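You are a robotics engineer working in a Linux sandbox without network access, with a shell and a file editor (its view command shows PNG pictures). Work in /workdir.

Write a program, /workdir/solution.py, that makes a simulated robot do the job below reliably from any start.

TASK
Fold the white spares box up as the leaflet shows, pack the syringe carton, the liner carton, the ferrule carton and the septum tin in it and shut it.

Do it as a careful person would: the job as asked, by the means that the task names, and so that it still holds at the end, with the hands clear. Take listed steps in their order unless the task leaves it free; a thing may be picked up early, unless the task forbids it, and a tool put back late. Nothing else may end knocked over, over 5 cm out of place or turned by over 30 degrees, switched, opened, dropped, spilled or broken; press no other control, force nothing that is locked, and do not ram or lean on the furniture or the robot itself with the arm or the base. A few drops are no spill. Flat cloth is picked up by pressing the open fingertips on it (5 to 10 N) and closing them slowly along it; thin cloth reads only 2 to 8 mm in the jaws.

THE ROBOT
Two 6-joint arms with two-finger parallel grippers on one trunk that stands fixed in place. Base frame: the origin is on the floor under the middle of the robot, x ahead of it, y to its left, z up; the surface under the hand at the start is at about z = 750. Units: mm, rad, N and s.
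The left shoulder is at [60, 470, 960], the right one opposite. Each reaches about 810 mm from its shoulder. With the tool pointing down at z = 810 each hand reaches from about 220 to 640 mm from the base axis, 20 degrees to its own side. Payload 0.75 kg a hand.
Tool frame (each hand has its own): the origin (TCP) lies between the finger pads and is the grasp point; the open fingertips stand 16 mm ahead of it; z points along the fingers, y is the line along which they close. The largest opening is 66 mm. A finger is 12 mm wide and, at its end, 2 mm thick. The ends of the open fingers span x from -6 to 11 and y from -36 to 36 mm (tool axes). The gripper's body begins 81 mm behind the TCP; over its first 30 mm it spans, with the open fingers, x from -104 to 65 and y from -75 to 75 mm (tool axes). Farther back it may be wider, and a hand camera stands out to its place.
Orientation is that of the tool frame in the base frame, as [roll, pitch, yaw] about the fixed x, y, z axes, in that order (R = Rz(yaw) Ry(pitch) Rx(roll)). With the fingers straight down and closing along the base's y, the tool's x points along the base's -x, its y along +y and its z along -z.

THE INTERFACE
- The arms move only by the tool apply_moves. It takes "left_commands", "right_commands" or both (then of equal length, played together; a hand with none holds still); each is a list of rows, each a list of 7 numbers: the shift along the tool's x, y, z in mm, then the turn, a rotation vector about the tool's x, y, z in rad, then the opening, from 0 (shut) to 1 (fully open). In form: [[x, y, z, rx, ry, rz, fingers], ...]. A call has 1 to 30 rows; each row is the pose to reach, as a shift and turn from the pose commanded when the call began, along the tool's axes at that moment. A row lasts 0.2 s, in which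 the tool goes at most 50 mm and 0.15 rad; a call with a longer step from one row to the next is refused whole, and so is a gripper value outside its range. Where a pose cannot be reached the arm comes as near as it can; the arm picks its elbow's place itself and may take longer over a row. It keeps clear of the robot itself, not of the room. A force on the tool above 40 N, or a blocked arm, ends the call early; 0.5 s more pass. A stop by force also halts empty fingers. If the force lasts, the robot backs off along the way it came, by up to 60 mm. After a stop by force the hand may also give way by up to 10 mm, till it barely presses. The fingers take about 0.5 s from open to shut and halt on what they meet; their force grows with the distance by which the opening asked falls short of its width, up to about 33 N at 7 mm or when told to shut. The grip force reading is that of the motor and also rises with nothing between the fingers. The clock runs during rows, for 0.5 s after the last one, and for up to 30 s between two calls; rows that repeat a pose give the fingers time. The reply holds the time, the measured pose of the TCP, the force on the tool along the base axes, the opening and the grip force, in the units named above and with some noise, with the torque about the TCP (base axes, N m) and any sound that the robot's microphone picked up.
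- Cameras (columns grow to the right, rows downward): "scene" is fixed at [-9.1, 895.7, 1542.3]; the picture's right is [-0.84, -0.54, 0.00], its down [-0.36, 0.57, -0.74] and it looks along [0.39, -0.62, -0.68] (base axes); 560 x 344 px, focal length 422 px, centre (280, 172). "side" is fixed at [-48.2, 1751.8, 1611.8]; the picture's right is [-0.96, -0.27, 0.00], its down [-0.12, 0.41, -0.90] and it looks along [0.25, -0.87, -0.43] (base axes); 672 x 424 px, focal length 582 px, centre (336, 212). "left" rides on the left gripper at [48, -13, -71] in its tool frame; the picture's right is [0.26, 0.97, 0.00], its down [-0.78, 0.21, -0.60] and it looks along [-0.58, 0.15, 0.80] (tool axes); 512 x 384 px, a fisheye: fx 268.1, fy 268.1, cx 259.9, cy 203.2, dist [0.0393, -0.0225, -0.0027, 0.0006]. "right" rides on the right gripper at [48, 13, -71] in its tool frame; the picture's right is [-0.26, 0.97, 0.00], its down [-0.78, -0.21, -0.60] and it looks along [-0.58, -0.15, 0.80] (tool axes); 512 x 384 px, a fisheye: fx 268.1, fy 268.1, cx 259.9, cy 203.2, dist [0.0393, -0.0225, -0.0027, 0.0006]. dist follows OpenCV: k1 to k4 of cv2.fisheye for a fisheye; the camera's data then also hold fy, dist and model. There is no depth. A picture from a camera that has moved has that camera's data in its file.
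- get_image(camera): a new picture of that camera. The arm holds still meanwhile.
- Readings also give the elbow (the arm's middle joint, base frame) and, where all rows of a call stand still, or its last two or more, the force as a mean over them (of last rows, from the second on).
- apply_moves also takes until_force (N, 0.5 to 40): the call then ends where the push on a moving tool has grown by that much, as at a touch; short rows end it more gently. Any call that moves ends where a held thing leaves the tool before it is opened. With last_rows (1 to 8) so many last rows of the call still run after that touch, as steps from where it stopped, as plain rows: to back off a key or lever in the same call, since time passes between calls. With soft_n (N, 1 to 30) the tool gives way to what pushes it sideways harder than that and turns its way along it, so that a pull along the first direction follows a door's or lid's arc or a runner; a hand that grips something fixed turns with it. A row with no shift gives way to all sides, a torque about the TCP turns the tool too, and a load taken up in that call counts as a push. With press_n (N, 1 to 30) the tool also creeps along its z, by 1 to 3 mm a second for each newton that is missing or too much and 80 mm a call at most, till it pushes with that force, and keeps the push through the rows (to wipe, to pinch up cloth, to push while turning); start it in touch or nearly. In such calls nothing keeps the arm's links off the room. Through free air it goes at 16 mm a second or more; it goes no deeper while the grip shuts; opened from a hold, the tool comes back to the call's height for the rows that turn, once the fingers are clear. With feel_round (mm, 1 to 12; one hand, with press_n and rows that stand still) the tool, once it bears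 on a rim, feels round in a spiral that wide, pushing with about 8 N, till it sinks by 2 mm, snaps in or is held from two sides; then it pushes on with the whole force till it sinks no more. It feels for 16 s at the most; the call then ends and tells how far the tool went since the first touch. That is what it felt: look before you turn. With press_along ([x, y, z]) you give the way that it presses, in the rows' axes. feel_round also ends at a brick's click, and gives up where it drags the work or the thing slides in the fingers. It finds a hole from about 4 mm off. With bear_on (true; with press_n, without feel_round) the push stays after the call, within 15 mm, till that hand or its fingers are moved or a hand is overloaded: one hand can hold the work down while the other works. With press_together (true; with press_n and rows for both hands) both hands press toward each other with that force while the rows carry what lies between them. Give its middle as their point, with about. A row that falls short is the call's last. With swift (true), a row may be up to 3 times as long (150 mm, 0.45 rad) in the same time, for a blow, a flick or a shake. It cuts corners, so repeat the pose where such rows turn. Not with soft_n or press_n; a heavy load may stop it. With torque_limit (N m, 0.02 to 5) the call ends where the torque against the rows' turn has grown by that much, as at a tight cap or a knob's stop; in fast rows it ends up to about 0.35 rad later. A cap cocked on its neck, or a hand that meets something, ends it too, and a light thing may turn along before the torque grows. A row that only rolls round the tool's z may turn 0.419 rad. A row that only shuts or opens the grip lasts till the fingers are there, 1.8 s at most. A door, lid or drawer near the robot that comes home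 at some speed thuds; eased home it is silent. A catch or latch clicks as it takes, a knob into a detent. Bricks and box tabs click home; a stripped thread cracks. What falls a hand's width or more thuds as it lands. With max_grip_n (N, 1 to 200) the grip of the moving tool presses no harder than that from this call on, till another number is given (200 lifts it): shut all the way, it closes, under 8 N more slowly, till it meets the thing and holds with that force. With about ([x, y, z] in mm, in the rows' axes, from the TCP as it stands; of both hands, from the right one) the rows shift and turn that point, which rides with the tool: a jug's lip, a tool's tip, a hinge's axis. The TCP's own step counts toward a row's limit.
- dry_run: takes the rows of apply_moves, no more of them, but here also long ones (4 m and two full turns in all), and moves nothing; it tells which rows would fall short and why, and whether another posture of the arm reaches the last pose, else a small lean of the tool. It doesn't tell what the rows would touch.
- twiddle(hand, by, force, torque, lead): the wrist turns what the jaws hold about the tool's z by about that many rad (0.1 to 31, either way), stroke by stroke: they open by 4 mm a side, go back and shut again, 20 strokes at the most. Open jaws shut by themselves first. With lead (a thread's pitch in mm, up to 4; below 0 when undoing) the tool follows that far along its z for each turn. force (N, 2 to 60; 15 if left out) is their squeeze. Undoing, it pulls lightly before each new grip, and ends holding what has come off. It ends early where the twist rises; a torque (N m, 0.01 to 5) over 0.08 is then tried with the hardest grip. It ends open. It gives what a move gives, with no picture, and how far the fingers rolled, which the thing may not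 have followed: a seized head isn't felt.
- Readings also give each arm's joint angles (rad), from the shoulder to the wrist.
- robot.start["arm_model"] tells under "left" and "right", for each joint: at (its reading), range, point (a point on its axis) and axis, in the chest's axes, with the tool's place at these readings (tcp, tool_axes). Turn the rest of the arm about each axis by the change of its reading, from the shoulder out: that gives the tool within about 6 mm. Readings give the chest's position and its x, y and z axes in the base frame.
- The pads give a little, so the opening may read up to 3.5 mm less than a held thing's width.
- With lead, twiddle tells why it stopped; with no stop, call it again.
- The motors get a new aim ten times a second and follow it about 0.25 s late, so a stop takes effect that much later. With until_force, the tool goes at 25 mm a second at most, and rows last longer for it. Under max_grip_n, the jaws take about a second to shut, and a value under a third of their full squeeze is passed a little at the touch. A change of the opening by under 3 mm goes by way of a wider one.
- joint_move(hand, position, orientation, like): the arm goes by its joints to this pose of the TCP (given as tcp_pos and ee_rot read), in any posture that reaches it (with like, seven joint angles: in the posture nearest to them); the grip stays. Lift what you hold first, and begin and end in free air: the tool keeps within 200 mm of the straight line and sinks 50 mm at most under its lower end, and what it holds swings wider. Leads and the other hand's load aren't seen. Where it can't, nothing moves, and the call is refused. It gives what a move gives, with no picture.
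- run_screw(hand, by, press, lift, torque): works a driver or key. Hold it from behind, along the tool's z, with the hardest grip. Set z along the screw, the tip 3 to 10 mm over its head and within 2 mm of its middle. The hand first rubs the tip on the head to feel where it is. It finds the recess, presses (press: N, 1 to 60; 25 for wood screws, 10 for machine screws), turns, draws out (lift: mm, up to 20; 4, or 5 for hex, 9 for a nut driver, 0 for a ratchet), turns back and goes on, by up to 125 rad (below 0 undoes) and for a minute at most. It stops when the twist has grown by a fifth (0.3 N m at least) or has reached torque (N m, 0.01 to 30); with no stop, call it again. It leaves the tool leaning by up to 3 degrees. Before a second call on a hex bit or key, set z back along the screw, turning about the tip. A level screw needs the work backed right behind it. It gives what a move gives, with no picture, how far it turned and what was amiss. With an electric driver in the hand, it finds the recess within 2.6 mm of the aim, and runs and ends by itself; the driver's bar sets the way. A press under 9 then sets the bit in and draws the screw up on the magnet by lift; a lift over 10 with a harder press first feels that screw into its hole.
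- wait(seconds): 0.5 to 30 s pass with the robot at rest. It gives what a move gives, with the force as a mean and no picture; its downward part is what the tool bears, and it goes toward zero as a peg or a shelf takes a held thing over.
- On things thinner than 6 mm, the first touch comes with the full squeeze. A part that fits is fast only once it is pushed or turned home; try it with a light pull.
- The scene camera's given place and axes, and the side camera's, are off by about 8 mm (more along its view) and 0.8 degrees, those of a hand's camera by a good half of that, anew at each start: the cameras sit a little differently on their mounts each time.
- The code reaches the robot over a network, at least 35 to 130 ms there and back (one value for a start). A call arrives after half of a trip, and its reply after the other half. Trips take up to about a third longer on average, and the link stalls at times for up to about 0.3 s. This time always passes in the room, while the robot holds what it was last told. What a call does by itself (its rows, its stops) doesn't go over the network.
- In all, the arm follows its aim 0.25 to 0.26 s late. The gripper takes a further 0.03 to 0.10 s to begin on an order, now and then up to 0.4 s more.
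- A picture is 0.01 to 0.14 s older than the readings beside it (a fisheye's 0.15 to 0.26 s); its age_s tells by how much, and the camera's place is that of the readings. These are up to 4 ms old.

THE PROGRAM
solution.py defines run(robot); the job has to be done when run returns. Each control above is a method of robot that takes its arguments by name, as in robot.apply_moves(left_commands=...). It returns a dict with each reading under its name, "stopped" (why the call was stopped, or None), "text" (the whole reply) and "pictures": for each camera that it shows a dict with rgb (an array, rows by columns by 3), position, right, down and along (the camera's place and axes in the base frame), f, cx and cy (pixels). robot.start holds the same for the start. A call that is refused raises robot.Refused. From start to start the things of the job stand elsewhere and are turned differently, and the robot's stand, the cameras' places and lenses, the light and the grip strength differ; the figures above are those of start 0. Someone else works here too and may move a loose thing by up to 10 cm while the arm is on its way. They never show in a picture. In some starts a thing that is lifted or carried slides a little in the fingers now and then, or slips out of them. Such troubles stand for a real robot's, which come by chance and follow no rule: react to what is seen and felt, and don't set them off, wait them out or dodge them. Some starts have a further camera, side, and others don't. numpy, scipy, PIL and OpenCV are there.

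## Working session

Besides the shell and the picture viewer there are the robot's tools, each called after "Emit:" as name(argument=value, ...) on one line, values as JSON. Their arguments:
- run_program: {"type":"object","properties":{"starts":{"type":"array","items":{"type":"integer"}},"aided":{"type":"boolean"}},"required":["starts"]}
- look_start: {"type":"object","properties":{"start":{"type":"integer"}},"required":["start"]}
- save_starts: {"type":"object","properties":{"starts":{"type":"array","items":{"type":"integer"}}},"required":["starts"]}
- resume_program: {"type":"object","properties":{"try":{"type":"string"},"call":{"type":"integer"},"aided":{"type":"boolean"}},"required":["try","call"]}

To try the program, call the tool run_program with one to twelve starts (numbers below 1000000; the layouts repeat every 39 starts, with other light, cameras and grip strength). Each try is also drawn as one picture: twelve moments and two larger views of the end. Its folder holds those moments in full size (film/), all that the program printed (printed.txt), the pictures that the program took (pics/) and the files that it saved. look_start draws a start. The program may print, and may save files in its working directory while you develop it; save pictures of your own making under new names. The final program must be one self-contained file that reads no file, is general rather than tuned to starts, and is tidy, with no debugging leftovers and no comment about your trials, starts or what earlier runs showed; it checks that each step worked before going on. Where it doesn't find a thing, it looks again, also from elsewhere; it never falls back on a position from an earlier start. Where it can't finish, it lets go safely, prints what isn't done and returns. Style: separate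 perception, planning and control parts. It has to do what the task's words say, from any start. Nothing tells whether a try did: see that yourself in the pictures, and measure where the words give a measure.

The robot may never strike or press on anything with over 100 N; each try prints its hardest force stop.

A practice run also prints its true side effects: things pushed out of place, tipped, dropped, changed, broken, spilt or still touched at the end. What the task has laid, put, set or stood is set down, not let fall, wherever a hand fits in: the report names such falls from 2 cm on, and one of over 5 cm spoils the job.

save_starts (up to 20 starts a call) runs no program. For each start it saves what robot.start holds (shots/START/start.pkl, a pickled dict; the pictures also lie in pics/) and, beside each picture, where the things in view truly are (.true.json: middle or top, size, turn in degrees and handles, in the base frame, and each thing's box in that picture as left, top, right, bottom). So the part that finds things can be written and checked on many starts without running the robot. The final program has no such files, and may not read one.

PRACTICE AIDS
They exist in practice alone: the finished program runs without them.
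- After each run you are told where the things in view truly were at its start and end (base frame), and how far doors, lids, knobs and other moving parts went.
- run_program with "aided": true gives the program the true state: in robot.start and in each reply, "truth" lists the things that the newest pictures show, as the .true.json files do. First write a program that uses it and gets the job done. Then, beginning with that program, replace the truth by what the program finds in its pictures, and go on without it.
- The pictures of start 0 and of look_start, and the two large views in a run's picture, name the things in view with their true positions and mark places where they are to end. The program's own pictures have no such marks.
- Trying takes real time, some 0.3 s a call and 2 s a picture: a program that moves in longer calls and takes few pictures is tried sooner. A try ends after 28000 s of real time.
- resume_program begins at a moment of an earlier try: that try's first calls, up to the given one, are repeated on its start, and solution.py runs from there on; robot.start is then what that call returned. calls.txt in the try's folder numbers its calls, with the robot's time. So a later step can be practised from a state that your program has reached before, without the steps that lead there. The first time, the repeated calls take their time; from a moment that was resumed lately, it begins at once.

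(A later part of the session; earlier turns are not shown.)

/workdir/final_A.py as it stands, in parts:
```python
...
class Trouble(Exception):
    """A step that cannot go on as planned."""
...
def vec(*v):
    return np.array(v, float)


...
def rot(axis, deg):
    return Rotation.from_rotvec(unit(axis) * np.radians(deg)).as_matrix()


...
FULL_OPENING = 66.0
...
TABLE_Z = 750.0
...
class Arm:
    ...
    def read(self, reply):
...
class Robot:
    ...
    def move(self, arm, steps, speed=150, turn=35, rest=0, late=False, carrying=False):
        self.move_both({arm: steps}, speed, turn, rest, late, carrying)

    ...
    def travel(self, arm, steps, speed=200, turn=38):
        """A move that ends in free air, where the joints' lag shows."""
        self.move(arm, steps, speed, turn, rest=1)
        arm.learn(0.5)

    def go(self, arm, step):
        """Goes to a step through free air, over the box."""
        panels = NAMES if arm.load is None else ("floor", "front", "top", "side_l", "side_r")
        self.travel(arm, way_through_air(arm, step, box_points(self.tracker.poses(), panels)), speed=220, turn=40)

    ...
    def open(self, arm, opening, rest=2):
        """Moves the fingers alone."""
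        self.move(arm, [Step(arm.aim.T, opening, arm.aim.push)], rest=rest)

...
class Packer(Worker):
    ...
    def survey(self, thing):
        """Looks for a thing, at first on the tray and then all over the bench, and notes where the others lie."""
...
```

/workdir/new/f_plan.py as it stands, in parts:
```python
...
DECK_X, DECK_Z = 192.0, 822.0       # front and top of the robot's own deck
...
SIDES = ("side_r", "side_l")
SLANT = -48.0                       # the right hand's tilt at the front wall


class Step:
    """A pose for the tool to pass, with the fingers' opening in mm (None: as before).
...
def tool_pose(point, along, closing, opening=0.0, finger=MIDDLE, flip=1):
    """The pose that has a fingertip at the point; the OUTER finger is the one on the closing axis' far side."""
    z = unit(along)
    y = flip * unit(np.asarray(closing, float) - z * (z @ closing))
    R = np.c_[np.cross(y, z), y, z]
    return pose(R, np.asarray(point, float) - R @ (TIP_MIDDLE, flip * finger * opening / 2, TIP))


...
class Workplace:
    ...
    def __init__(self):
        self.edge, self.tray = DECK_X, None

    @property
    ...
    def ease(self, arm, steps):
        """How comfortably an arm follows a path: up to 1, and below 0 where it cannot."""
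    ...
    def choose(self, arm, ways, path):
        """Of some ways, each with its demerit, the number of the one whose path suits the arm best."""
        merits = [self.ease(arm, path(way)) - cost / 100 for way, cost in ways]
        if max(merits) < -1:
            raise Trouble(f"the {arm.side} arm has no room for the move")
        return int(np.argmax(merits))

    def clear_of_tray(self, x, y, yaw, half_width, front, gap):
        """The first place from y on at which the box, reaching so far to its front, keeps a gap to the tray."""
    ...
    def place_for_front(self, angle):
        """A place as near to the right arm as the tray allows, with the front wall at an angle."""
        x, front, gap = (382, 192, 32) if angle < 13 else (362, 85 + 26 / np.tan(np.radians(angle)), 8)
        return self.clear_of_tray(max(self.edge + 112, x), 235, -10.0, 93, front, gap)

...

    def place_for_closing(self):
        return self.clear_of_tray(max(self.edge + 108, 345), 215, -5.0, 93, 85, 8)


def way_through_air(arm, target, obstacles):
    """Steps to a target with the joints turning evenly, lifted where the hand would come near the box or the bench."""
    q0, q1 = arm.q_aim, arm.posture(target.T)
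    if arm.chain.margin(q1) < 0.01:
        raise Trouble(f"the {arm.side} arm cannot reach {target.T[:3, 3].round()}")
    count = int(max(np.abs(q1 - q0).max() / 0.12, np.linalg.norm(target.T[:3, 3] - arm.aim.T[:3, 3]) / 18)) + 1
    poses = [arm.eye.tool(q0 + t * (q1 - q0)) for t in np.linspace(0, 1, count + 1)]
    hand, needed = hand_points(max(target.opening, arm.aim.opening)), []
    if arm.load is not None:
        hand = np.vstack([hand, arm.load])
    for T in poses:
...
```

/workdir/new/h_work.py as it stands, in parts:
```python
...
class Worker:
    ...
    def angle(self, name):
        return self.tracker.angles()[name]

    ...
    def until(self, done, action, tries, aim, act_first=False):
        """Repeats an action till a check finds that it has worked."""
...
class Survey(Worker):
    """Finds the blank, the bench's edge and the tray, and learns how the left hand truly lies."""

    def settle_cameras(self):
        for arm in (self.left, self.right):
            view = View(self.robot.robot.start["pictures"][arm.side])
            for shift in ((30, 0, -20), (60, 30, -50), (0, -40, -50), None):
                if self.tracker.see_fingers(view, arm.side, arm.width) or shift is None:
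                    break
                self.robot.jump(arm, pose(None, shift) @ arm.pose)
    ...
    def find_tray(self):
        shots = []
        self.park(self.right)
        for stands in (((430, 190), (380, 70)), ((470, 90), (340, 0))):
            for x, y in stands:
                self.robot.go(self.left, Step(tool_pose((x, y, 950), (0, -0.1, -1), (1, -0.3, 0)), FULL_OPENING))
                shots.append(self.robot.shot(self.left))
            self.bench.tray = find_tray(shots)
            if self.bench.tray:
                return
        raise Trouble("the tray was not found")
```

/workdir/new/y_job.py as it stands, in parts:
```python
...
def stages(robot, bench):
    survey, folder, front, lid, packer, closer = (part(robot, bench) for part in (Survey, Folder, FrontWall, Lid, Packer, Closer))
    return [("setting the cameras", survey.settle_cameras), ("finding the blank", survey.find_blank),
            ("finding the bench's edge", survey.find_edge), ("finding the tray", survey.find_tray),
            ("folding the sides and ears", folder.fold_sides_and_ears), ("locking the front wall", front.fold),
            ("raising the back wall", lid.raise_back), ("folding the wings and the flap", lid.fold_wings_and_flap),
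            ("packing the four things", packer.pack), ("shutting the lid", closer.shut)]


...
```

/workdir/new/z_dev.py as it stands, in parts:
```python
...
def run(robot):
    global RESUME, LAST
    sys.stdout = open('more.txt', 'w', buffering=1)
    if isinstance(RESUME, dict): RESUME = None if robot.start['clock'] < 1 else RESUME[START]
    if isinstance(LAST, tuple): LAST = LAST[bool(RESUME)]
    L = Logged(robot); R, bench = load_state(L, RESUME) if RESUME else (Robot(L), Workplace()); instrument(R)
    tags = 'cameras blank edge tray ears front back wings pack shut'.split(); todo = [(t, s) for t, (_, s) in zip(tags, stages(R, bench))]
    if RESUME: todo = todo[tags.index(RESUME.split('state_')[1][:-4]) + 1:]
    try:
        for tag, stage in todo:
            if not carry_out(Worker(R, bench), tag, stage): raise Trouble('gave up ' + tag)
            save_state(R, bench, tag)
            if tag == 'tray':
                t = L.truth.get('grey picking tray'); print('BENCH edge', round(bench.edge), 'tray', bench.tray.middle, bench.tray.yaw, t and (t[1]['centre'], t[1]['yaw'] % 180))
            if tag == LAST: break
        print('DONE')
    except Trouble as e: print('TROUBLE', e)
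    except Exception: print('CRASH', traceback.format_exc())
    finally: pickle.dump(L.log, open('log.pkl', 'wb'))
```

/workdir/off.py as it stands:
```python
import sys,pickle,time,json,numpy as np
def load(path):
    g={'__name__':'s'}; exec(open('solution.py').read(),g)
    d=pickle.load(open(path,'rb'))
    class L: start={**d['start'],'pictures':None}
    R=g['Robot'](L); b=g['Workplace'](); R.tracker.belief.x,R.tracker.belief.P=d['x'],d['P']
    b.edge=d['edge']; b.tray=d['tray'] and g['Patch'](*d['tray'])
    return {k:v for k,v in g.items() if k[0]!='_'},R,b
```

```bash
cd /workdir && cp -r new new_A && python3 - <<'E'
import re
def sub(path,a,b):
    s=open(path).read(); assert s.count(a)==1,(path,a); open(path,'w').write(s.replace(a,b))
sub('new/f_plan.py','''        """A place as near to the right arm as the tray allows, with the front wall at an angle."""
        x, front, gap = (382, 192, 32) if angle < 13 else (362, 85 + 26 / np.tan(np.radians(angle)), 8)
''','''        """A place as near to the right arm as the tray allows. A front wall that is raised may overhang the tray."""
        x, front, gap = (382, 192, 32) if angle < 13 else (362, np.interp(angle, (13, 25, 37), (192, 133, 101)), 8)
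''')
sub('new/f_plan.py','''    def place_for_closing(self):
        return self.clear_of_tray(max(self.edge + 108, 345), 215, -5.0, 93, 85, 8)
''','''    def place_for_closing(self):
        return self.clear_of_tray(max(self.edge + 108, 345), 215, -5.0, 93, 85, 8)

    def tray_is_in_the_way(self):
        return self.place_for_front(0)[1] > RIGHT_ARM_Y

    def pushing_tray(self, mm, flip):
        """The open fingers, abreast, push the tray by its rim: away from the box, and never toward the things at the back."""
        sides = [(rot(Z, self.tray.yaw + 90 * k) @ X, self.tray.size[k % 2] / 2) for k in range(4)]
        outward, half = max((side for side in sides if side[0][0] > -0.2), key=lambda side: side[0][1])
        touch = vec(*self.tray.middle, TABLE_Z) + (half + 7) * outward
        return [Step(tool_pose(touch + gap * outward + z * Z, -Z, np.cross(Z, outward), flip=flip), FULL_OPENING)
                for gap, z in ((15, 60), (15, 5), (-mm, 5), (10 - mm, 6), (10 - mm, 70))]
''')
sub('new/f_plan.py','''SLANT = -48.0                       # the right hand's tilt at the front wall
''','''SLANT = -48.0                       # the right hand's tilt at the front wall
RIGHT_ARM_Y = 360.0                 # with the box farther left, the right arm cannot raise its flat front wall
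TRAY_SHIFT = 38.0                   # so far the tray may be pushed and still count as in its place
''')
sub('new/h_work.py','''            self.bench.tray = find_tray(shots)
            if self.bench.tray:
                return
        raise Trouble("the tray was not found")
''','''            tray = find_tray(shots)
            if tray:
                self.bench.tray = tray
                return
        raise Trouble("the tray was not found")

    def make_room(self):
        """A tray that would keep the box out of the right arm's reach is pushed a little aside."""
        bench, home = self.bench, self.bench.tray.middle

        def to_go():
            return TRAY_SHIFT - np.linalg.norm(bench.tray.middle - home)

        def push():
            paths = [bench.pushing_tray(to_go(), flip) for flip in (1, -1)]
            steps = paths[bench.choose(self.left, [(path, 0) for path in paths], list)]
            self.robot.go(self.left, steps[0])
            self.robot.travel(self.left, steps[1:2], speed=60)
            self.robot.move(self.left, steps[2:3], speed=25, rest=1)
            self.robot.move(self.left, steps[3:], speed=60)

        def pushed():
            self.find_tray()
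            return to_go() < 8

        if bench.tray_is_in_the_way():
            self.until(pushed, push, 2, "push the tray aside", act_first=True)
''')
sub('new/h_work.py','''    """Finds the blank, the bench's edge and the tray, and learns how the left hand truly lies."""''','''    """Finds the blank, the bench's edge and the tray, learns how the left hand truly lies, and makes room for the work."""''')
sub('new/h_work.py','''        bench, home = self.bench, self.bench.tray.middle

        def to_go():
            return TRAY_SHIFT - np.linalg.norm(bench.tray.middle - home)
''','''        bench = self.bench

        def to_go():
            return TRAY_SHIFT - np.linalg.norm(bench.tray.middle - bench.tray_at_first.middle)
''')
sub('new/h_work.py','''                self.bench.tray = tray
                return''','''                self.bench.tray, self.bench.tray_at_first = tray, self.bench.tray_at_first or tray
                return''')
sub('new/h_work.py','''            return to_go() < 8

        if bench.tray_is_in_the_way():
''','''            return to_go() < 8

        if bench.tray_is_in_the_way() and to_go() >= 8:
''')
sub('new/f_plan.py','''        self.edge, self.tray = DECK_X, None
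''','''        self.edge, self.tray, self.tray_at_first = DECK_X, None, None
''')
sub('new/y_job.py','''("finding the tray", survey.find_tray),
''','''("finding the tray", survey.find_tray),
            ("making room for the box", survey.make_room),
''')
sub('new/z_dev.py',"'cameras blank edge tray ears","'cameras blank edge tray room ears")
sub('new/z_dev.py',"if tag == 'tray':","if tag in ('tray', 'room'):")
E
./mk "LAST='room'" && python3 tr2.py | cut -c1-200 && python3 - <<'E'
from off import load
g,R,b=load('runs/094_start331/state_tray.pkl'); globals().update(g)
print(b.tray_is_in_the_way())
for fl in (1,-1):
    st=b.pushing_tray(38,fl); print(fl,b.ease(R.left,st),[s.T[:3,3].round() for s in st])
E
```

```text
ok
runs/094_start331/state_tray.pkl  | a0 (382,399) to None slip -2.00 FAIL
    30 [-0.31 -0.95]  | a0 (382,369) to 40.0 slip 0.21 | a18 (362,323) to 70.0 | a37 (362,257) to 88.0 OK
    36 [-0.31 -0.95]  | a0 (382,363) to 40.0 slip 0.33 | a18 (362,317) to 70.0 | a37 (362,251) to 88.0 OK
    42 [-0.31 -0.95]  | a0 (382,357) to 40.0 slip 0.43 | a18 (362,311) to 70.0 | a37 (362,245) to 88.0 OK
    30 [ 0. -1.]  | a0 (382,369) to 40.0 slip 0.21 | a18 (362,323) to 70.0 | a37 (362,257) to 88.0 OK
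    36 [ 0. -1.]  | a0 (382,363) to 40.0 slip 0.33 | a18 (362,317) to 70.0 | a37 (362,251) to 88.0 OK
    42 [ 0. -1.]  | a0 (382,357) to 40.0 slip 0.43 | a18 (362,311) to 70.0 | a37 (362,245) to 88.0 OK
    30 [ 0.3  -0.95]  | a0 (382,373) to 25.0 slip 0.12 | a9 (382,373) to 25.0 | a9 (382,373) to 25.0 | a9 (382,373) to 25.0 | a9 (382,373) to 25.0 FAIL
    36 [ 0.3  -0.95]  | a0 (382,367) to 40.0 slip 0.25 | a18 (362,321) to 70.0 | a37 (362,255) to 88.0 OK
    42 [ 0.3  -0.95]  | a0 (382,361) to 40.0 slip 0.36 | a18 (362,315) to 70.0 | a37 (362,249) to 88.0 OK
ears (400, 368.0, 0.0) lid (np.float64(390.0), 265.0, -5.0) closing (345, 265.0, -5.0)
ears (400, 330.0, 0.0) lid (np.float64(390.0), 227.0, -5.0) closing (345, 227.0, -5.0)
runs/096_start348/state_tray.pkl  | a0 (391,345) to 55.0 slip 0.58 | a27 (391,259) to 70.0 | a37 (391,237) to 88.0 OK
    30 [ 0.69 -0.72]  | a0 (391,303) to 70.0 slip 0.92 | a37 (391,235) to 88.0 OK
    36 [ 0.69 -0.72]  | a0 (391,295) to 70.0 slip 0.90 | a37 (391,235) to 88.0 OK
    42 [ 0.69 -0.72]  | a0 (391,287) to 70.0 slip 0.88 | a37 (391,235) to 88.0 OK
    30 [ 0. -1.]  | a0 (391,315) to 70.0 slip 0.97 | a37 (391,235) to 88.0 OK
    36 [ 0. -1.]  | a0 (391,309) to 70.0 slip 0.94 | a37 (391,235) to 88.0 OK
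    42 [ 0. -1.]  | a0 (391,303) to 70.0 slip 0.92 | a37 (391,235) to 88.0 OK
    30 [ 0.3  -0.95]  | a0 (391,309) to 70.0 slip 0.94 | a37 (391,235) to 88.0 OK
    36 [ 0.3  -0.95]  | a0 (391,301) to 70.0 slip 0.92 | a37 (391,235) to 88.0 OK
    42 [ 0.3  -0.95]  | a0 (391,293) to 70.0 slip 0.89 | a37 (391,235) to 88.0 OK
ears (430.5096952430484, 329.6626038159629, 0.0) lid (np.float64(413.5096952430484), 225, -5.0) closing (386.5096952430484, 215, -5.0)
ears (430.5096952430484, 329.6626038159629, 0.0) lid (np.float64(413.5096952430484), 225, -5.0) closing (386.5096952430484, 215, -5.0)
runs/089_start240/state_tray.pkl  | a0 (382,339) to 55.0 slip 0.72 | a27 (362,251) to 88.0 OK
    30 [-0.64 -0.77]  | a0 (382,311) to 70.0 slip 0.91 | a37 (362,235) to 88.0 OK
    36 [-0.64 -0.77]  | a0 (382,307) to 70.0 slip 0.89 | a37 (362,235) to 88.0 OK
    42 [-0.64 -0.77]  | a0 (382,301) to 70.0 slip 0.87 | a37 (362,235) to 88.0 OK
    30 [ 0. -1.]  | a0 (382,309) to 70.0 slip 0.90 | a37 (362,235) to 88.0 OK
    36 [ 0. -1.]  | a0 (382,303) to 70.0 slip 0.88 | a37 (362,235) to 88.0 OK
    42 [ 0. -1.]  | a0 (382,297) to 70.0 slip 0.86 | a37 (362,235) to 88.0 OK
    30 [ 0.3  -0.95]  | a0 (382,311) to 70.0 slip 0.91 | a37 (362,235) to 88.0 OK
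    36 [ 0.3  -0.95]  | a0 (382,307) to 70.0 slip 0.89 | a37 (362,235) to 88.0 OK
    42 [ 0.3  -0.95]  | a0 (382,301) to 70.0 slip 0.87 | a37 (362,235) to 88.0 OK
ears (400, 320.0, 0.0) lid (np.float64(390.0), 225, -5.0) closing (345, 215, -5.0)
ears (400, 290.0, 0.0) lid (np.float64(390.0), 225, -5.0) closing (345, 215, -5.0)
True
1 0.8198432273100341 [array([512., 159., 826.]), array([512., 159., 771.]), array([495., 109., 771.]), array([498., 118., 772.]), array([498., 118., 836.])]
-1 0.7828430581300402 [array([510., 154., 826.]), array([510., 154., 771.]), array([494., 104., 771.]), array([497., 113., 772.]), array([497., 113., 836.])]
```

Emit:
run_program(starts=[58,97,136,175], aided=true)

```text
start 58: the program ran to its end; ended at 65 s after 27 calls; force stops 0; side effects: none; picture: runs/098_start58/film.png
truly, at the start (base frame, mm): white spares box middle [396.0, 392.0, 751.0], turned 29.0 degrees; syringe carton middle [496.0, 98.0, 764.0], turned -15.0 degrees; white spares box inside top [395.0, 394.0, 753.0], turned 29.0 degrees; liner carton middle [463.0, 25.0, 763.0], turned -20.0 degrees; ferrule carton middle [408.0, -46.0, 763.0], turned -13.0 degrees; septum tin middle [491.0, -72.0, 764.0], turned -17.0 degrees; white spares box left side middle [293.0, 334.0, 751.0], turned to 0.0 degrees (shut 90.0, open 0.0); white spares box left front ear middle [346.0, 240.0, 751.0], turned to -0.0 degrees (shut 90.0, open 0.0); white spares box left back ear middle [240.0, 428.0, 751.0], turned to 0.0 degrees (shut 90.0, open 0.0); white spares box front wall middle [449.0, 298.0, 751.0], turned to -0.0 degrees (shut 90.0, open 0.0); white spares box back wall middle [343.0, 486.0, 751.0], turned to -0.0 degrees (shut 90.0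, open 0.0); white spares box wall top middle [464.0, 272.0, 751.0], turned to -0.0 degrees (shut 90.0, open 0.0); white spares box inner wall middle [478.0, 246.0, 751.0], turned to -0.0 degrees (shut 90.0, open 0.0); white spares box right side middle [499.0, 450.0, 751.0], turned to -0.0 degrees (shut 90.0, open 0.0); white spares box right front ear middle [552.0, 356.0, 751.0], turned to -0.0 degrees (shut 90.0, open 0.0); white spares box left lid wing middle [197.0, 526.0, 751.0], turned to 0.0 degrees (shut 90.0, open 0.0)
truly, at the end (base frame, mm): white spares box middle [396.0, 392.0, 751.0], turned 29.0 degrees; syringe carton middle [486.0, 65.0, 764.0], turned -15.0 degrees; white spares box inside top [395.0, 394.0, 753.0], turned 29.0 degrees; liner carton middle [452.0, -9.0, 763.0], turned -20.0 degrees; ferrule carton middle [396.0, -79.0, 763.0], turned -14.0 degrees; septum tin middle [479.0, -105.0, 764.0], turned -17.0 degrees; microfibre cloth middle [363.0, -412.0, 753.0], its own corners [[264.0, -310.0, 753.0], [259.0, -504.0, 753.0], [455.0, -511.0, 753.0], [460.0, -316.0, 754.0]], 100% lying open; grey picking tray middle [459.0, -19.0, 756.0], turned -17.0 degrees; white spares box left front ear middle [346.0, 240.0, 751.0], turned to -0.0 degrees (shut 90.0, open 0.0); white spares box inner wall middle [478.0, 246.0, 751.0], turned to -0.0 degrees (shut 90.0, open 0.0); white spares box wall top middle [464.0, 272.0, 751.0], turned to -0.0 degrees (shut 90.0, open 0.0); headspace cap middle [655.0, 36.0, 821.0], turned -90.0 degrees; headspace cap middle [663.0, 88.0, 821.0], turned -90.0 degrees; headspace cap middle [655.0, 140.0, 821.0], turned -90.0 degrees; white spares box front wall middle [449.0, 298.0, 751.0], turned to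 -0.0 degrees (shut 90.0, open 0.0); headspace vial middle [655.0, 36.0, 787.0], turned -90.0 degrees
truly, parts that move: white spares box left side turns from 90 (shut) to 0 (open) degrees: 0 at the start, 0 to 0 on the way, 0 at the end; white spares box left front ear turns from 90 (shut) to 0 (open) degrees: -0 at the start, -0 to -0 on the way, -0 at the end; white spares box left back ear turns from 90 (shut) to 0 (open) degrees: 0 at the start, 0 to 0 on the way, 0 at the end; white spares box front wall turns from 90 (shut) to 0 (open) degrees: -0 at the start, -0 to -0 on the way, -0 at the end; white spares box back wall turns from 90 (shut) to 0 (open) degrees: -0 at the start, -0 to -0 on the way, -0 at the end; white spares box wall top turns from 90 (shut) to 0 (open) degrees: -0 at the start, -0 to -0 on the way, -0 at the end; white spares box inner wall turns from 90 (shut) to 0 (open) degrees: -0 at the start, -0 to -0 on the way, -0 at the end; white spares box right side turns from 90 (shut) to 0 (open) degrees: -0 at the start, -0 to -0 on the way, -0 at the end

start 97: the program ran to its end; ended at 11 s after 14 calls; force stops 0; side effects: none; picture: runs/098_start97/film.png
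truly, at the start (base frame, mm): white spares box middle [396.0, 392.0, 751.0], turned 29.0 degrees; syringe carton middle [496.0, 98.0, 764.0], turned -15.0 degrees; white spares box inside top [395.0, 393.0, 753.0], turned 29.0 degrees; liner carton middle [463.0, 24.0, 763.0], turned -20.0 degrees; ferrule carton middle [408.0, -46.0, 763.0], turned -13.0 degrees; septum tin middle [491.0, -72.0, 764.0], turned -17.0 degrees; grey picking tray middle [470.0, 14.0, 756.0], turned -17.0 degrees; white spares box left side middle [293.0, 334.0, 751.0], turned to 0.0 degrees (shut 90.0, open 0.0); white spares box front wall middle [449.0, 298.0, 751.0], turned to -0.0 degrees (shut 90.0, open 0.0); white spares box left front ear middle [346.0, 240.0, 751.0], turned to -0.0 degrees (shut 90.0, open 0.0); white spares box back wall middle [343.0, 486.0, 751.0], turned to -0.0 degrees (shut 90.0, open 0.0); white spares box left back ear middle [240.0, 428.0, 751.0], turned to 0.0 degrees (shut 90.0, open 0.0); white spares box wall top middle [464.0, 272.0, 751.0], turned to -0.0 degrees (shut 90.0, open 0.0); white spares box inner wall middle [478.0, 246.0, 751.0], turned to -0.0 degrees (shut 90.0, open 0.0); white spares box right side middle [499.0, 450.0, 751.0], turned to -0.0 degrees (shut 90.0, open 0.0); headspace cap middle [655.0, 36.0, 821.0], turned -90.0 degrees
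truly, at the end (base frame, mm): white spares box middle [396.0, 392.0, 751.0], turned 29.0 degrees; syringe carton middle [496.0, 98.0, 764.0], turned -15.0 degrees; white spares box inside top [395.0, 393.0, 753.0], turned 29.0 degrees; liner carton middle [463.0, 24.0, 763.0], turned -20.0 degrees; ferrule carton middle [408.0, -46.0, 763.0], turned -13.0 degrees; septum tin middle [491.0, -72.0, 764.0], turned -17.0 degrees; grey picking tray middle [470.0, 14.0, 756.0], turned -17.0 degrees; headspace cap middle [655.0, 36.0, 821.0], turned -90.0 degrees; headspace vial middle [655.0, 36.0, 787.0], turned -90.0 degrees; lab beaker middle [665.0, -50.0, 797.0], turned -90.0 degrees; white spares box left side middle [293.0, 334.0, 751.0], turned to 0.0 degrees (shut 90.0, open 0.0); headspace cap middle [663.0, 88.0, 821.0], turned -90.0 degrees; headspace vial middle [663.0, 88.0, 787.0], turned -90.0 degrees; white spares box front wall middle [449.0, 298.0, 751.0], turned to -0.0 degrees (shut 90.0, open 0.0); white spares box left front ear middle [346.0, 240.0, 751.0], turned to -0.0 degrees (shut 90.0, open 0.0); white spares box back wall middle [343.0, 486.0, 751.0], turned to -0.0 degrees (shut 90.0, open 0.0)
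truly, parts that move: white spares box left side turns from 90 (shut) to 0 (open) degrees: 0 at the start, 0 to 0 on the way, 0 at the end; white spares box front wall turns from 90 (shut) to 0 (open) degrees: -0 at the start, -0 to -0 on the way, -0 at the end; white spares box left front ear turns from 90 (shut) to 0 (open) degrees: -0 at the start, -0 to -0 on the way, -0 at the end; white spares box back wall turns from 90 (shut) to 0 (open) degrees: -0 at the start, -0 to -0 on the way, -0 at the end; white spares box left back ear turns from 90 (shut) to 0 (open) degrees: 0 at the start, 0 to 0 on the way, 0 at the end; white spares box wall top turns from 90 (shut) to 0 (open) degrees: -0 at the start, -0 to -0 on the way, -0 at the end; white spares box inner wall turns from 90 (shut) to 0 (open) degrees: -0 at the start, -0 to -0 on the way, -0 at the end; white spares box right side turns from 90 (shut) to 0 (open) degrees: -0 at the start, -0 to -0 on the way, -0 at the end

start 136: the program ran to its end; ended at 4 s after 4 calls; force stops 0; side effects: none; picture: runs/098_start136/film.png
truly, at the start (base frame, mm): white spares box middle [396.0, 392.0, 751.0], turned 29.0 degrees; syringe carton middle [496.0, 98.0, 764.0], turned -15.0 degrees; white spares box inside top [395.0, 393.0, 753.0], turned 29.0 degrees; liner carton middle [463.0, 24.0, 763.0], turned -20.0 degrees; ferrule carton middle [408.0, -46.0, 763.0], turned -13.0 degrees; septum tin middle [491.0, -72.0, 764.0], turned -17.0 degrees; grey picking tray middle [470.0, 14.0, 756.0], turned -17.0 degrees; white spares box left front ear middle [346.0, 240.0, 751.0], turned to -0.0 degrees (shut 90.0, open 0.0); headspace cap middle [655.0, 36.0, 821.0], turned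 -90.0 degrees; white spares box inner wall middle [478.0, 246.0, 751.0], turned to -0.0 degrees (shut 90.0, open 0.0); white spares box left side middle [293.0, 334.0, 751.0], turned to 0.0 degrees (shut 90.0, open 0.0); white spares box wall top middle [464.0, 272.0, 751.0], turned to -0.0 degrees (shut 90.0, open 0.0); headspace cap middle [663.0, 88.0, 821.0], turned -90.0 degrees; headspace vial middle [655.0, 36.0, 787.0], turned -90.0 degrees; white spares box left back ear middle [240.0, 428.0, 751.0], turned to 0.0 degrees (shut 90.0, open 0.0); headspace cap middle [655.0, 140.0, 821.0], turned -90.0 degrees
truly, at the end (base frame, mm): white spares box middle [396.0, 392.0, 751.0], turned 29.0 degrees; syringe carton middle [496.0, 98.0, 764.0], turned -15.0 degrees; white spares box inside top [395.0, 393.0, 753.0], turned 29.0 degrees; liner carton middle [463.0, 24.0, 763.0], turned -20.0 degrees; ferrule carton middle [408.0, -46.0, 763.0], turned -13.0 degrees; septum tin middle [491.0, -72.0, 764.0], turned -17.0 degrees; grey picking tray middle [470.0, 14.0, 756.0], turned -17.0 degrees; white spares box left front ear middle [346.0, 240.0, 751.0], turned to -0.0 degrees (shut 90.0, open 0.0); white spares box left side middle [293.0, 334.0, 751.0], turned to 0.0 degrees (shut 90.0, open 0.0); headspace cap middle [655.0, 36.0, 821.0], turned -90.0 degrees; white spares box inner wall middle [478.0, 246.0, 751.0], turned to -0.0 degrees (shut 90.0, open 0.0); headspace cap middle [663.0, 88.0, 821.0], turned -90.0 degrees; white spares box wall top middle [464.0, 272.0, 751.0], turned to -0.0 degrees (shut 90.0, open 0.0); white spares box left back ear middle [240.0, 428.0, 751.0], turned to 0.0 degrees (shut 90.0, open 0.0); headspace vial middle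 [655.0, 36.0, 787.0], turned -90.0 degrees; headspace cap middle [655.0, 140.0, 821.0], turned -90.0 degrees
truly, parts that move: white spares box left front ear turns from 90 (shut) to 0 (open) degrees: -0 at the start, -0 to -0 on the way, -0 at the end; white spares box inner wall turns from 90 (shut) to 0 (open) degrees: -0 at the start, -0 to -0 on the way, -0 at the end; white spares box left side turns from 90 (shut) to 0 (open) degrees: 0 at the start, 0 to 0 on the way, 0 at the end; white spares box wall top turns from 90 (shut) to 0 (open) degrees: -0 at the start, -0 to -0 on the way, -0 at the end; white spares box left back ear turns from 90 (shut) to 0 (open) degrees: 0 at the start, 0 to 0 on the way, 0 at the end

start 175: the program ran to its end; ended at 11 s after 14 calls; force stops 0; side effects: none; picture: runs/098_start175/film.png
truly, at the start (base frame, mm): white spares box middle [396.0, 392.0, 751.0], turned 29.0 degrees; syringe carton middle [496.0, 98.0, 764.0], turned -15.0 degrees; white spares box inside top [395.0, 393.0, 753.0], turned 29.0 degrees; liner carton middle [463.0, 24.0, 763.0], turned -20.0 degrees; ferrule carton middle [408.0, -46.0, 763.0], turned -13.0 degrees; septum tin middle [491.0, -72.0, 764.0], turned -17.0 degrees; grey picking tray middle [470.0, 14.0, 756.0], turned -17.0 degrees; white spares box back wall middle [343.0, 486.0, 751.0], turned to -0.0 degrees (shut 90.0, open 0.0); white spares box right back ear middle [446.0, 544.0, 751.0], turned to 0.0 degrees (shut 90.0, open 0.0); white spares box right side middle [499.0, 450.0, 751.0], turned to -0.0 degrees (shut 90.0, open 0.0); white spares box left back ear middle [240.0, 428.0, 751.0], turned to 0.0 degrees (shut 90.0,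 open 0.0); white spares box left side middle [293.0, 334.0, 751.0], turned to 0.0 degrees (shut 90.0, open 0.0); white spares box lid middle [292.0, 576.0, 751.0], turned to -0.0 degrees (shut 90.0, open 0.0); white spares box front wall middle [449.0, 298.0, 751.0], turned to -0.0 degrees (shut 90.0, open 0.0); white spares box right lid wing middle [384.0, 632.0, 751.0], turned to 0.0 degrees (shut 90.0, open 0.0); white spares box right front ear middle [552.0, 356.0, 751.0], turned to -0.0 degrees (shut 90.0, open 0.0)
truly, at the end (base frame, mm): white spares box middle [396.0, 392.0, 751.0], turned 29.0 degrees; syringe carton middle [496.0, 98.0, 764.0], turned -15.0 degrees; white spares box inside top [395.0, 393.0, 753.0], turned 29.0 degrees; liner carton middle [463.0, 24.0, 763.0], turned -20.0 degrees; ferrule carton middle [408.0, -46.0, 763.0], turned -13.0 degrees; septum tin middle [491.0, -72.0, 764.0], turned -17.0 degrees; grey picking tray middle [470.0, 14.0, 756.0], turned -17.0 degrees; white spares box back wall middle [343.0, 486.0, 751.0], turned to -0.0 degrees (shut 90.0, open 0.0); white spares box right back ear middle [446.0, 544.0, 751.0], turned to 0.0 degrees (shut 90.0, open 0.0); white spares box right side middle [499.0, 450.0, 751.0], turned to -0.0 degrees (shut 90.0, open 0.0); headspace cap middle [655.0, 36.0, 821.0], turned -90.0 degrees; headspace vial middle [655.0, 36.0, 787.0], turned -90.0 degrees; white spares box left back ear middle [240.0, 428.0, 751.0], turned to 0.0 degrees (shut 90.0, open 0.0); lab beaker middle [665.0, -50.0, 797.0], turned -90.0 degrees; white spares box left side middle [293.0, 334.0, 751.0], turned to 0.0 degrees (shut 90.0, open 0.0); white spares box lid middle [292.0, 576.0, 751.0],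 turned to -0.0 degrees (shut 90.0, open 0.0)
truly, parts that move: white spares box back wall turns from 90 (shut) to 0 (open) degrees: -0 at the start, -0 to -0 on the way, -0 at the end; white spares box right back ear turns from 90 (shut) to 0 (open) degrees: 0 at the start, 0 to 0 on the way, 0 at the end; white spares box right side turns from 90 (shut) to 0 (open) degrees: -0 at the start, -0 to -0 on the way, -0 at the end; white spares box left back ear turns from 90 (shut) to 0 (open) degrees: 0 at the start, 0 to 0 on the way, 0 at the end; white spares box left side turns from 90 (shut) to 0 (open) degrees: 0 at the start, 0 to 0 on the way, 0 at the end; white spares box lid turns from 90 (shut) to 0 (open) degrees: -0 at the start, -0 to -0 on the way, -0 at the end; white spares box front wall turns from 90 (shut) to 0 (open) degrees: -0 at the start, -0 to -0 on the way, -0 at the end; white spares box right lid wing turns from 90 (shut) to 0 (open) degrees: 0 at the start, 0 to 0 on the way, 0 at the end
```

```bash
cd /workdir && for s in 58 97 136 175; do echo "== $s"; cut -c1-330 runs/098_start$s/more.txt | head -34; done; cat new/b_kin.py
```

```text
== 58
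STATE cameras call 0 0s cpu 1 real 0
1 1s jump<find_blank L(368,303.2,245.5 w66.0 g0 F-5) R(285,-36.0,291.2 w65.8 g0 F4) | 396,392,0,y29 
2 2s find_blank<carry_out L(368,302.2,246.2 w66.0 g0 F-4) | 396,392,0,y29 
3 SEE find_blank<carry_out l ok 0.3s at 403,394,y26 d(7,2,y-3)
4 10s go<look L(-1,62.0,129.9 w66.0 g0 F5) R(-297,-332.5,290.9 w65.8 g0 F2) | 396,392,0,y29 
5 SEE look<find_blank l ok 0.3s at 393,394,y26 d(-3,2,y-3)
6 13s go<look L(-20,-0.3,88.2 w66.0 g0 F-3) R(-289,-337.2,290.9 w65.8 g0 F1) | 396,392,0,y29 
7 SEE look<find_blank l ok 0.3s at 396,392,y28 d(-0,0,y-1)
8 18s go<look L(-15,0.0,80.2 w66.0 g0 F1) R(-301,-324.1,291.0 w65.8 g0 F0) | 396,392,0,y29 
9 22s go<look L(20,0.4,88.1 w66.0 g0 F1) | 396,392,0,y29 
10 SEE look<find_blank l ok 0.2s at 395,392,y28 d(-1,0,y-1)
11 27s go<look L(-0,-30.7,89.9 w66.0 g0 F-2) | 396,392,0,y29 
12 SEE look<find_blank l ok 0.2s at 396,392,y29 d(-0,-0,y-0)
STATE blank call 12 27s cpu 6 real 34
13 30s go<find_edge L(-82,-94.2,208.0 w66.0 g0 F-2) R(-303,-322.1,291.0 w65.8 g0 F0) | 396,392,0,y29 
STATE edge call 14 30s cpu 6 real 39
15 35s go<park L(-83,-95.2,208.3 w66.0 g0 F-2) R(-430,-644.5,211.2 w65.8 g0 F2) | 396,392,0,y29 
16 40s go<find_tray L(-67,-193.0,199.9 w66.0 g0 F2) R(-430,-644.6,210.9 w65.8 g0 F1) | 396,392,0,y29 
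18 42s go<find_tray L(-167,-274.0,196.7 w66.0 g0 F-4) | 396,392,0,y29 
STATE tray call 19 42s cpu 6 real 51
BENCH edge 223 tray [468.  12.] 72.0 ([470.0, 14.0, 756.0], 163.0)
20 49s go<push L(-8,-263.9,59.3 w66.0 g0 F2) R(-431,-644.6,210.9 w65.8 g0 F-0) | 396,392,0,y29 
21 51s push<until L(-8,-263.1,4.4 w66.0 g0 F4) | 396,392,0,y29 
22 54s push<until L(-45,-297.3,5.1 w66.0 g0 F3) | 396,392,0,y29 
23 56s push<until L(-39,-292.4,71.5 w66.0 g0 F-6) | 396,392,0,y29 
24 62s go<find_tray L(-67,-195.1,201.1 w66.0 g0 F0) R(-431,-644.6,211.6 w65.8 g0 F-1) | 396,392,0,y29 
26 65s go<find_tray L(-170,-273.8,199.3 w66.0 g0 F-5) | 396,392,0,y29 
STATE room call 27 65s cpu 7 real 73
BENCH edge 223 tray [456. -20.] 72.0 ([459.0, -19.0, 756.0], 163.0)
DONE
== 97
1 1s jump<settle_cameras L(349,363.8,258.9 w65.8 g0 F2) R(378,-13.0,160.5 w66.0 g0 F-4) | 396,392,0,y29 
Trouble in cameras: the right arm cannot reach [441.  17. 876.]
3 2s let_go<carry_out R(379,-12.0,160.6 w66.0 g0 F-2) | 396,392,0,y29 
4 3s let_go<carry_out R(380,-11.4,166.1 w66.0 g0 F-5) | 396,392,0,y29 
5 4s let_go<carry_out | 396,392,0,y29 
6 5s jump<let_go R(380,-11.4,166.5 w66.0 g0 F-4) | 396,392,0,y29 
7 6s jump<let_go R(380,-11.8,161.6 w66.0 g0 F1) | 396,392,0,y29 
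8 7s jump<settle_cameras R(407,-12.7,132.8 w66.0 g0 F-3) | 396,392,0,y29 
Trouble in cameras: the right arm cannot reach [470.  18. 849.]
10 8s let_go<carry_out | 396,392,0,y29 
11 9s let_go<carry_out R(408,-11.4,139.5 w66.0 g0 F-1) | 396,392,0,y29 
12 10s let_go<carry_out | 396,392,0,y29 
13 10s jump<let_go R(408,-11.4,139.6 w66.0 g0 F-1) | 396,392,0,y29 
14 11s jump<let_go R(407,-13.1,131.4 w66.0 g0 F-1) | 396,392,0,y29 
TROUBLE gave up cameras
== 136
Trouble in cameras: the right arm cannot reach [383.  20. 934.]
1 1s let_go<carry_out L(324,350.2,315.6 w66.0 g0 F0) R(350,19.0,191.4 w65.8 g0 F-1) | 396,392,0,y29 
2 2s jump<let_go | 396,392,0,y29 
Trouble in cameras: the right arm cannot reach [383.  19. 937.]
3 3s let_go<carry_out L(325,350.9,315.4 w66.0 g0 F6) R(350,19.1,191.9 w65.8 g0 F-1) | 396,392,0,y29 
4 4s jump<let_go | 396,392,0,y29 
TROUBLE gave up cameras
== 175
1 1s jump<settle_cameras L(385,457.6,222.0 w65.9 g0 F-3) R(377,-19.5,160.9 w66.1 g0 F-3) | 396,392,0,y29 
Trouble in cameras: the right arm cannot reach [440.  11. 877.]
3 2s let_go<carry_out L(386,457.5,222.1 w65.9 g0 F0) R(378,-19.0,160.8 w66.1 g0 F-3) | 396,392,0,y29 
4 3s let_go<carry_out R(378,-18.0,164.8 w66.1 g0 F-1) | 396,392,0,y29 
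5 4s let_go<carry_out | 396,392,0,y29 
6 5s jump<let_go L(386,457.8,221.8 w65.9 g0 F2) R(379,-18.0,165.1 w66.1 g0 F-1) | 396,392,0,y29 
7 6s jump<let_go R(378,-18.6,161.1 w66.1 g0 F4) | 396,392,0,y29 
8 7s jump<settle_cameras L(386,457.5,221.4 w65.9 g0 F3) R(405,-19.8,132.6 w66.1 g0 F-3) | 396,392,0,y29 
Trouble in cameras: the right arm cannot reach [469.  11. 849.]
10 8s let_go<carry_out R(406,-19.5,132.6 w66.1 g0 F-3) | 396,392,0,y29 
11 9s let_go<carry_out R(407,-18.4,138.0 w66.1 g0 F-3) | 396,392,0,y29 
12 10s let_go<carry_out | 396,392,0,y29 
13 10s jump<let_go L(386,457.8,220.6 w65.9 g0 F4) | 396,392,0,y29 
14 11s jump<let_go L(386,457.8,220.4 w65.9 g0 F3) R(407,-19.4,133.5 w66.1 g0 F5) | 396,392,0,y29 
TROUBLE gave up cameras


# =====================================================================================
# Kinematics of one arm
# =====================================================================================

UPPER_ARM, ELBOW_OFFSET, FOREARM, WRIST_TO_TCP = 300.0, 60.0, 300.0, 199.8
TIP = 16.0          # the fingertips' place along the tool's z
FULL_OPENING = 66.0


def _ry(a):
    c, s = np.cos(a), np.sin(a)
    return np.array([[c, 0, s], [0, 1, 0], [-s, 0, c]])


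def _rz(a):
    c, s = np.cos(a), np.sin(a)
    return np.array([[c, -s, 0], [s, c, 0], [0, 0, 1]])


class Chain:
    """Six joints (rad): waist, shoulder, elbow, forearm roll, wrist pitch, wrist roll."""

    USED = [0, 1, 3, 4, 5, 6]

    def __init__(self, start, side):
        model = start["arm_model"][side]
        self.shoulder = np.add(start["chest position"], model["point"][1])
        self.limits = np.array(model["range"])[self.USED]
        mirror = np.sign(model["axis"][0][2])
        self.sign = vec(mirror, 1, 1, mirror, 1, mirror)

    def frames(self, q):
        """Elbow, wrist and the turn of every link."""
        a = q * self.sign
        R0 = _rz(a[0])
        R1 = R0 @ _ry(a[1])
        R2 = R1 @ _ry(a[2])
        R3 = R2 @ _rz(a[3])
        R4 = R3 @ _ry(a[4])
        elbow = self.shoulder + R1 @ vec(ELBOW_OFFSET, 0, UPPER_ARM)
        return elbow, elbow + FOREARM * R2[:, 2], (R0, R1, R2, R3, R4, R4 @ _rz(a[5]))

    def forward(self, q):
        _, wrist, turns = self.frames(q)
        return pose(turns[5], wrist + WRIST_TO_TCP * turns[5][:, 2])

    def jacobian(self, q, point):
        """Speed of a point of the hand (3 rows) and of its turn (3 rows) for each joint."""
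        elbow, wrist, turns = self.frames(q)
        axes = np.array([R[:, k] for R, k in zip(turns, (2, 1, 1, 2, 1, 2))]) * self.sign[:, None]
        pivots = np.array([self.shoulder, self.shoulder, elbow, wrist, wrist, wrist])
        return np.vstack([np.cross(axes, point - pivots).T, axes.T])

    def inverse(self, T, near):
        """The joints for a pose, in the posture nearest to the given one; None out of reach."""
        w = T[:3, 3] - WRIST_TO_TCP * T[:3, 2] - self.shoulder
        heading, r = np.arctan2(w[1], w[0]), np.hypot(w[0], w[1])
        upper, d = np.hypot(UPPER_ARM, ELBOW_OFFSET), np.linalg.norm(w)
        if d > upper + FOREARM - 1:
            return None
        skew = np.arctan2(ELBOW_OFFSET, UPPER_ARM)
        shoulder = np.arctan2(r, w[2]) - np.arccos((upper**2 + d * d - FOREARM**2) / (2 * upper * d)) - skew
        elbow = np.arccos((d * d - upper**2 - FOREARM**2) / (2 * upper * FOREARM)) + skew
        M = (_rz(heading) @ _ry(shoulder + elbow)).T @ T[:3, :3]
        options = []
        for s in (1, -1):
            a = vec(heading, shoulder, elbow, np.arctan2(s * M[1, 2], s * M[0, 2]),
                    s * np.arccos(np.clip(M[2, 2], -1, 1)), np.arctan2(s * M[2, 1], -s * M[2, 0]))
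            q = a * self.sign
            options.append(near + (q - near + np.pi) % (2 * np.pi) - np.pi)
        return min(options, key=lambda q: np.abs(q - near).sum())

    def margin(self, q):
        """How far (rad) the joints keep from their limits."""
        if q is None:
            return -1.0
        return float(np.min(np.minimum(q - self.limits[:, 0], self.limits[:, 1] - q)))
```

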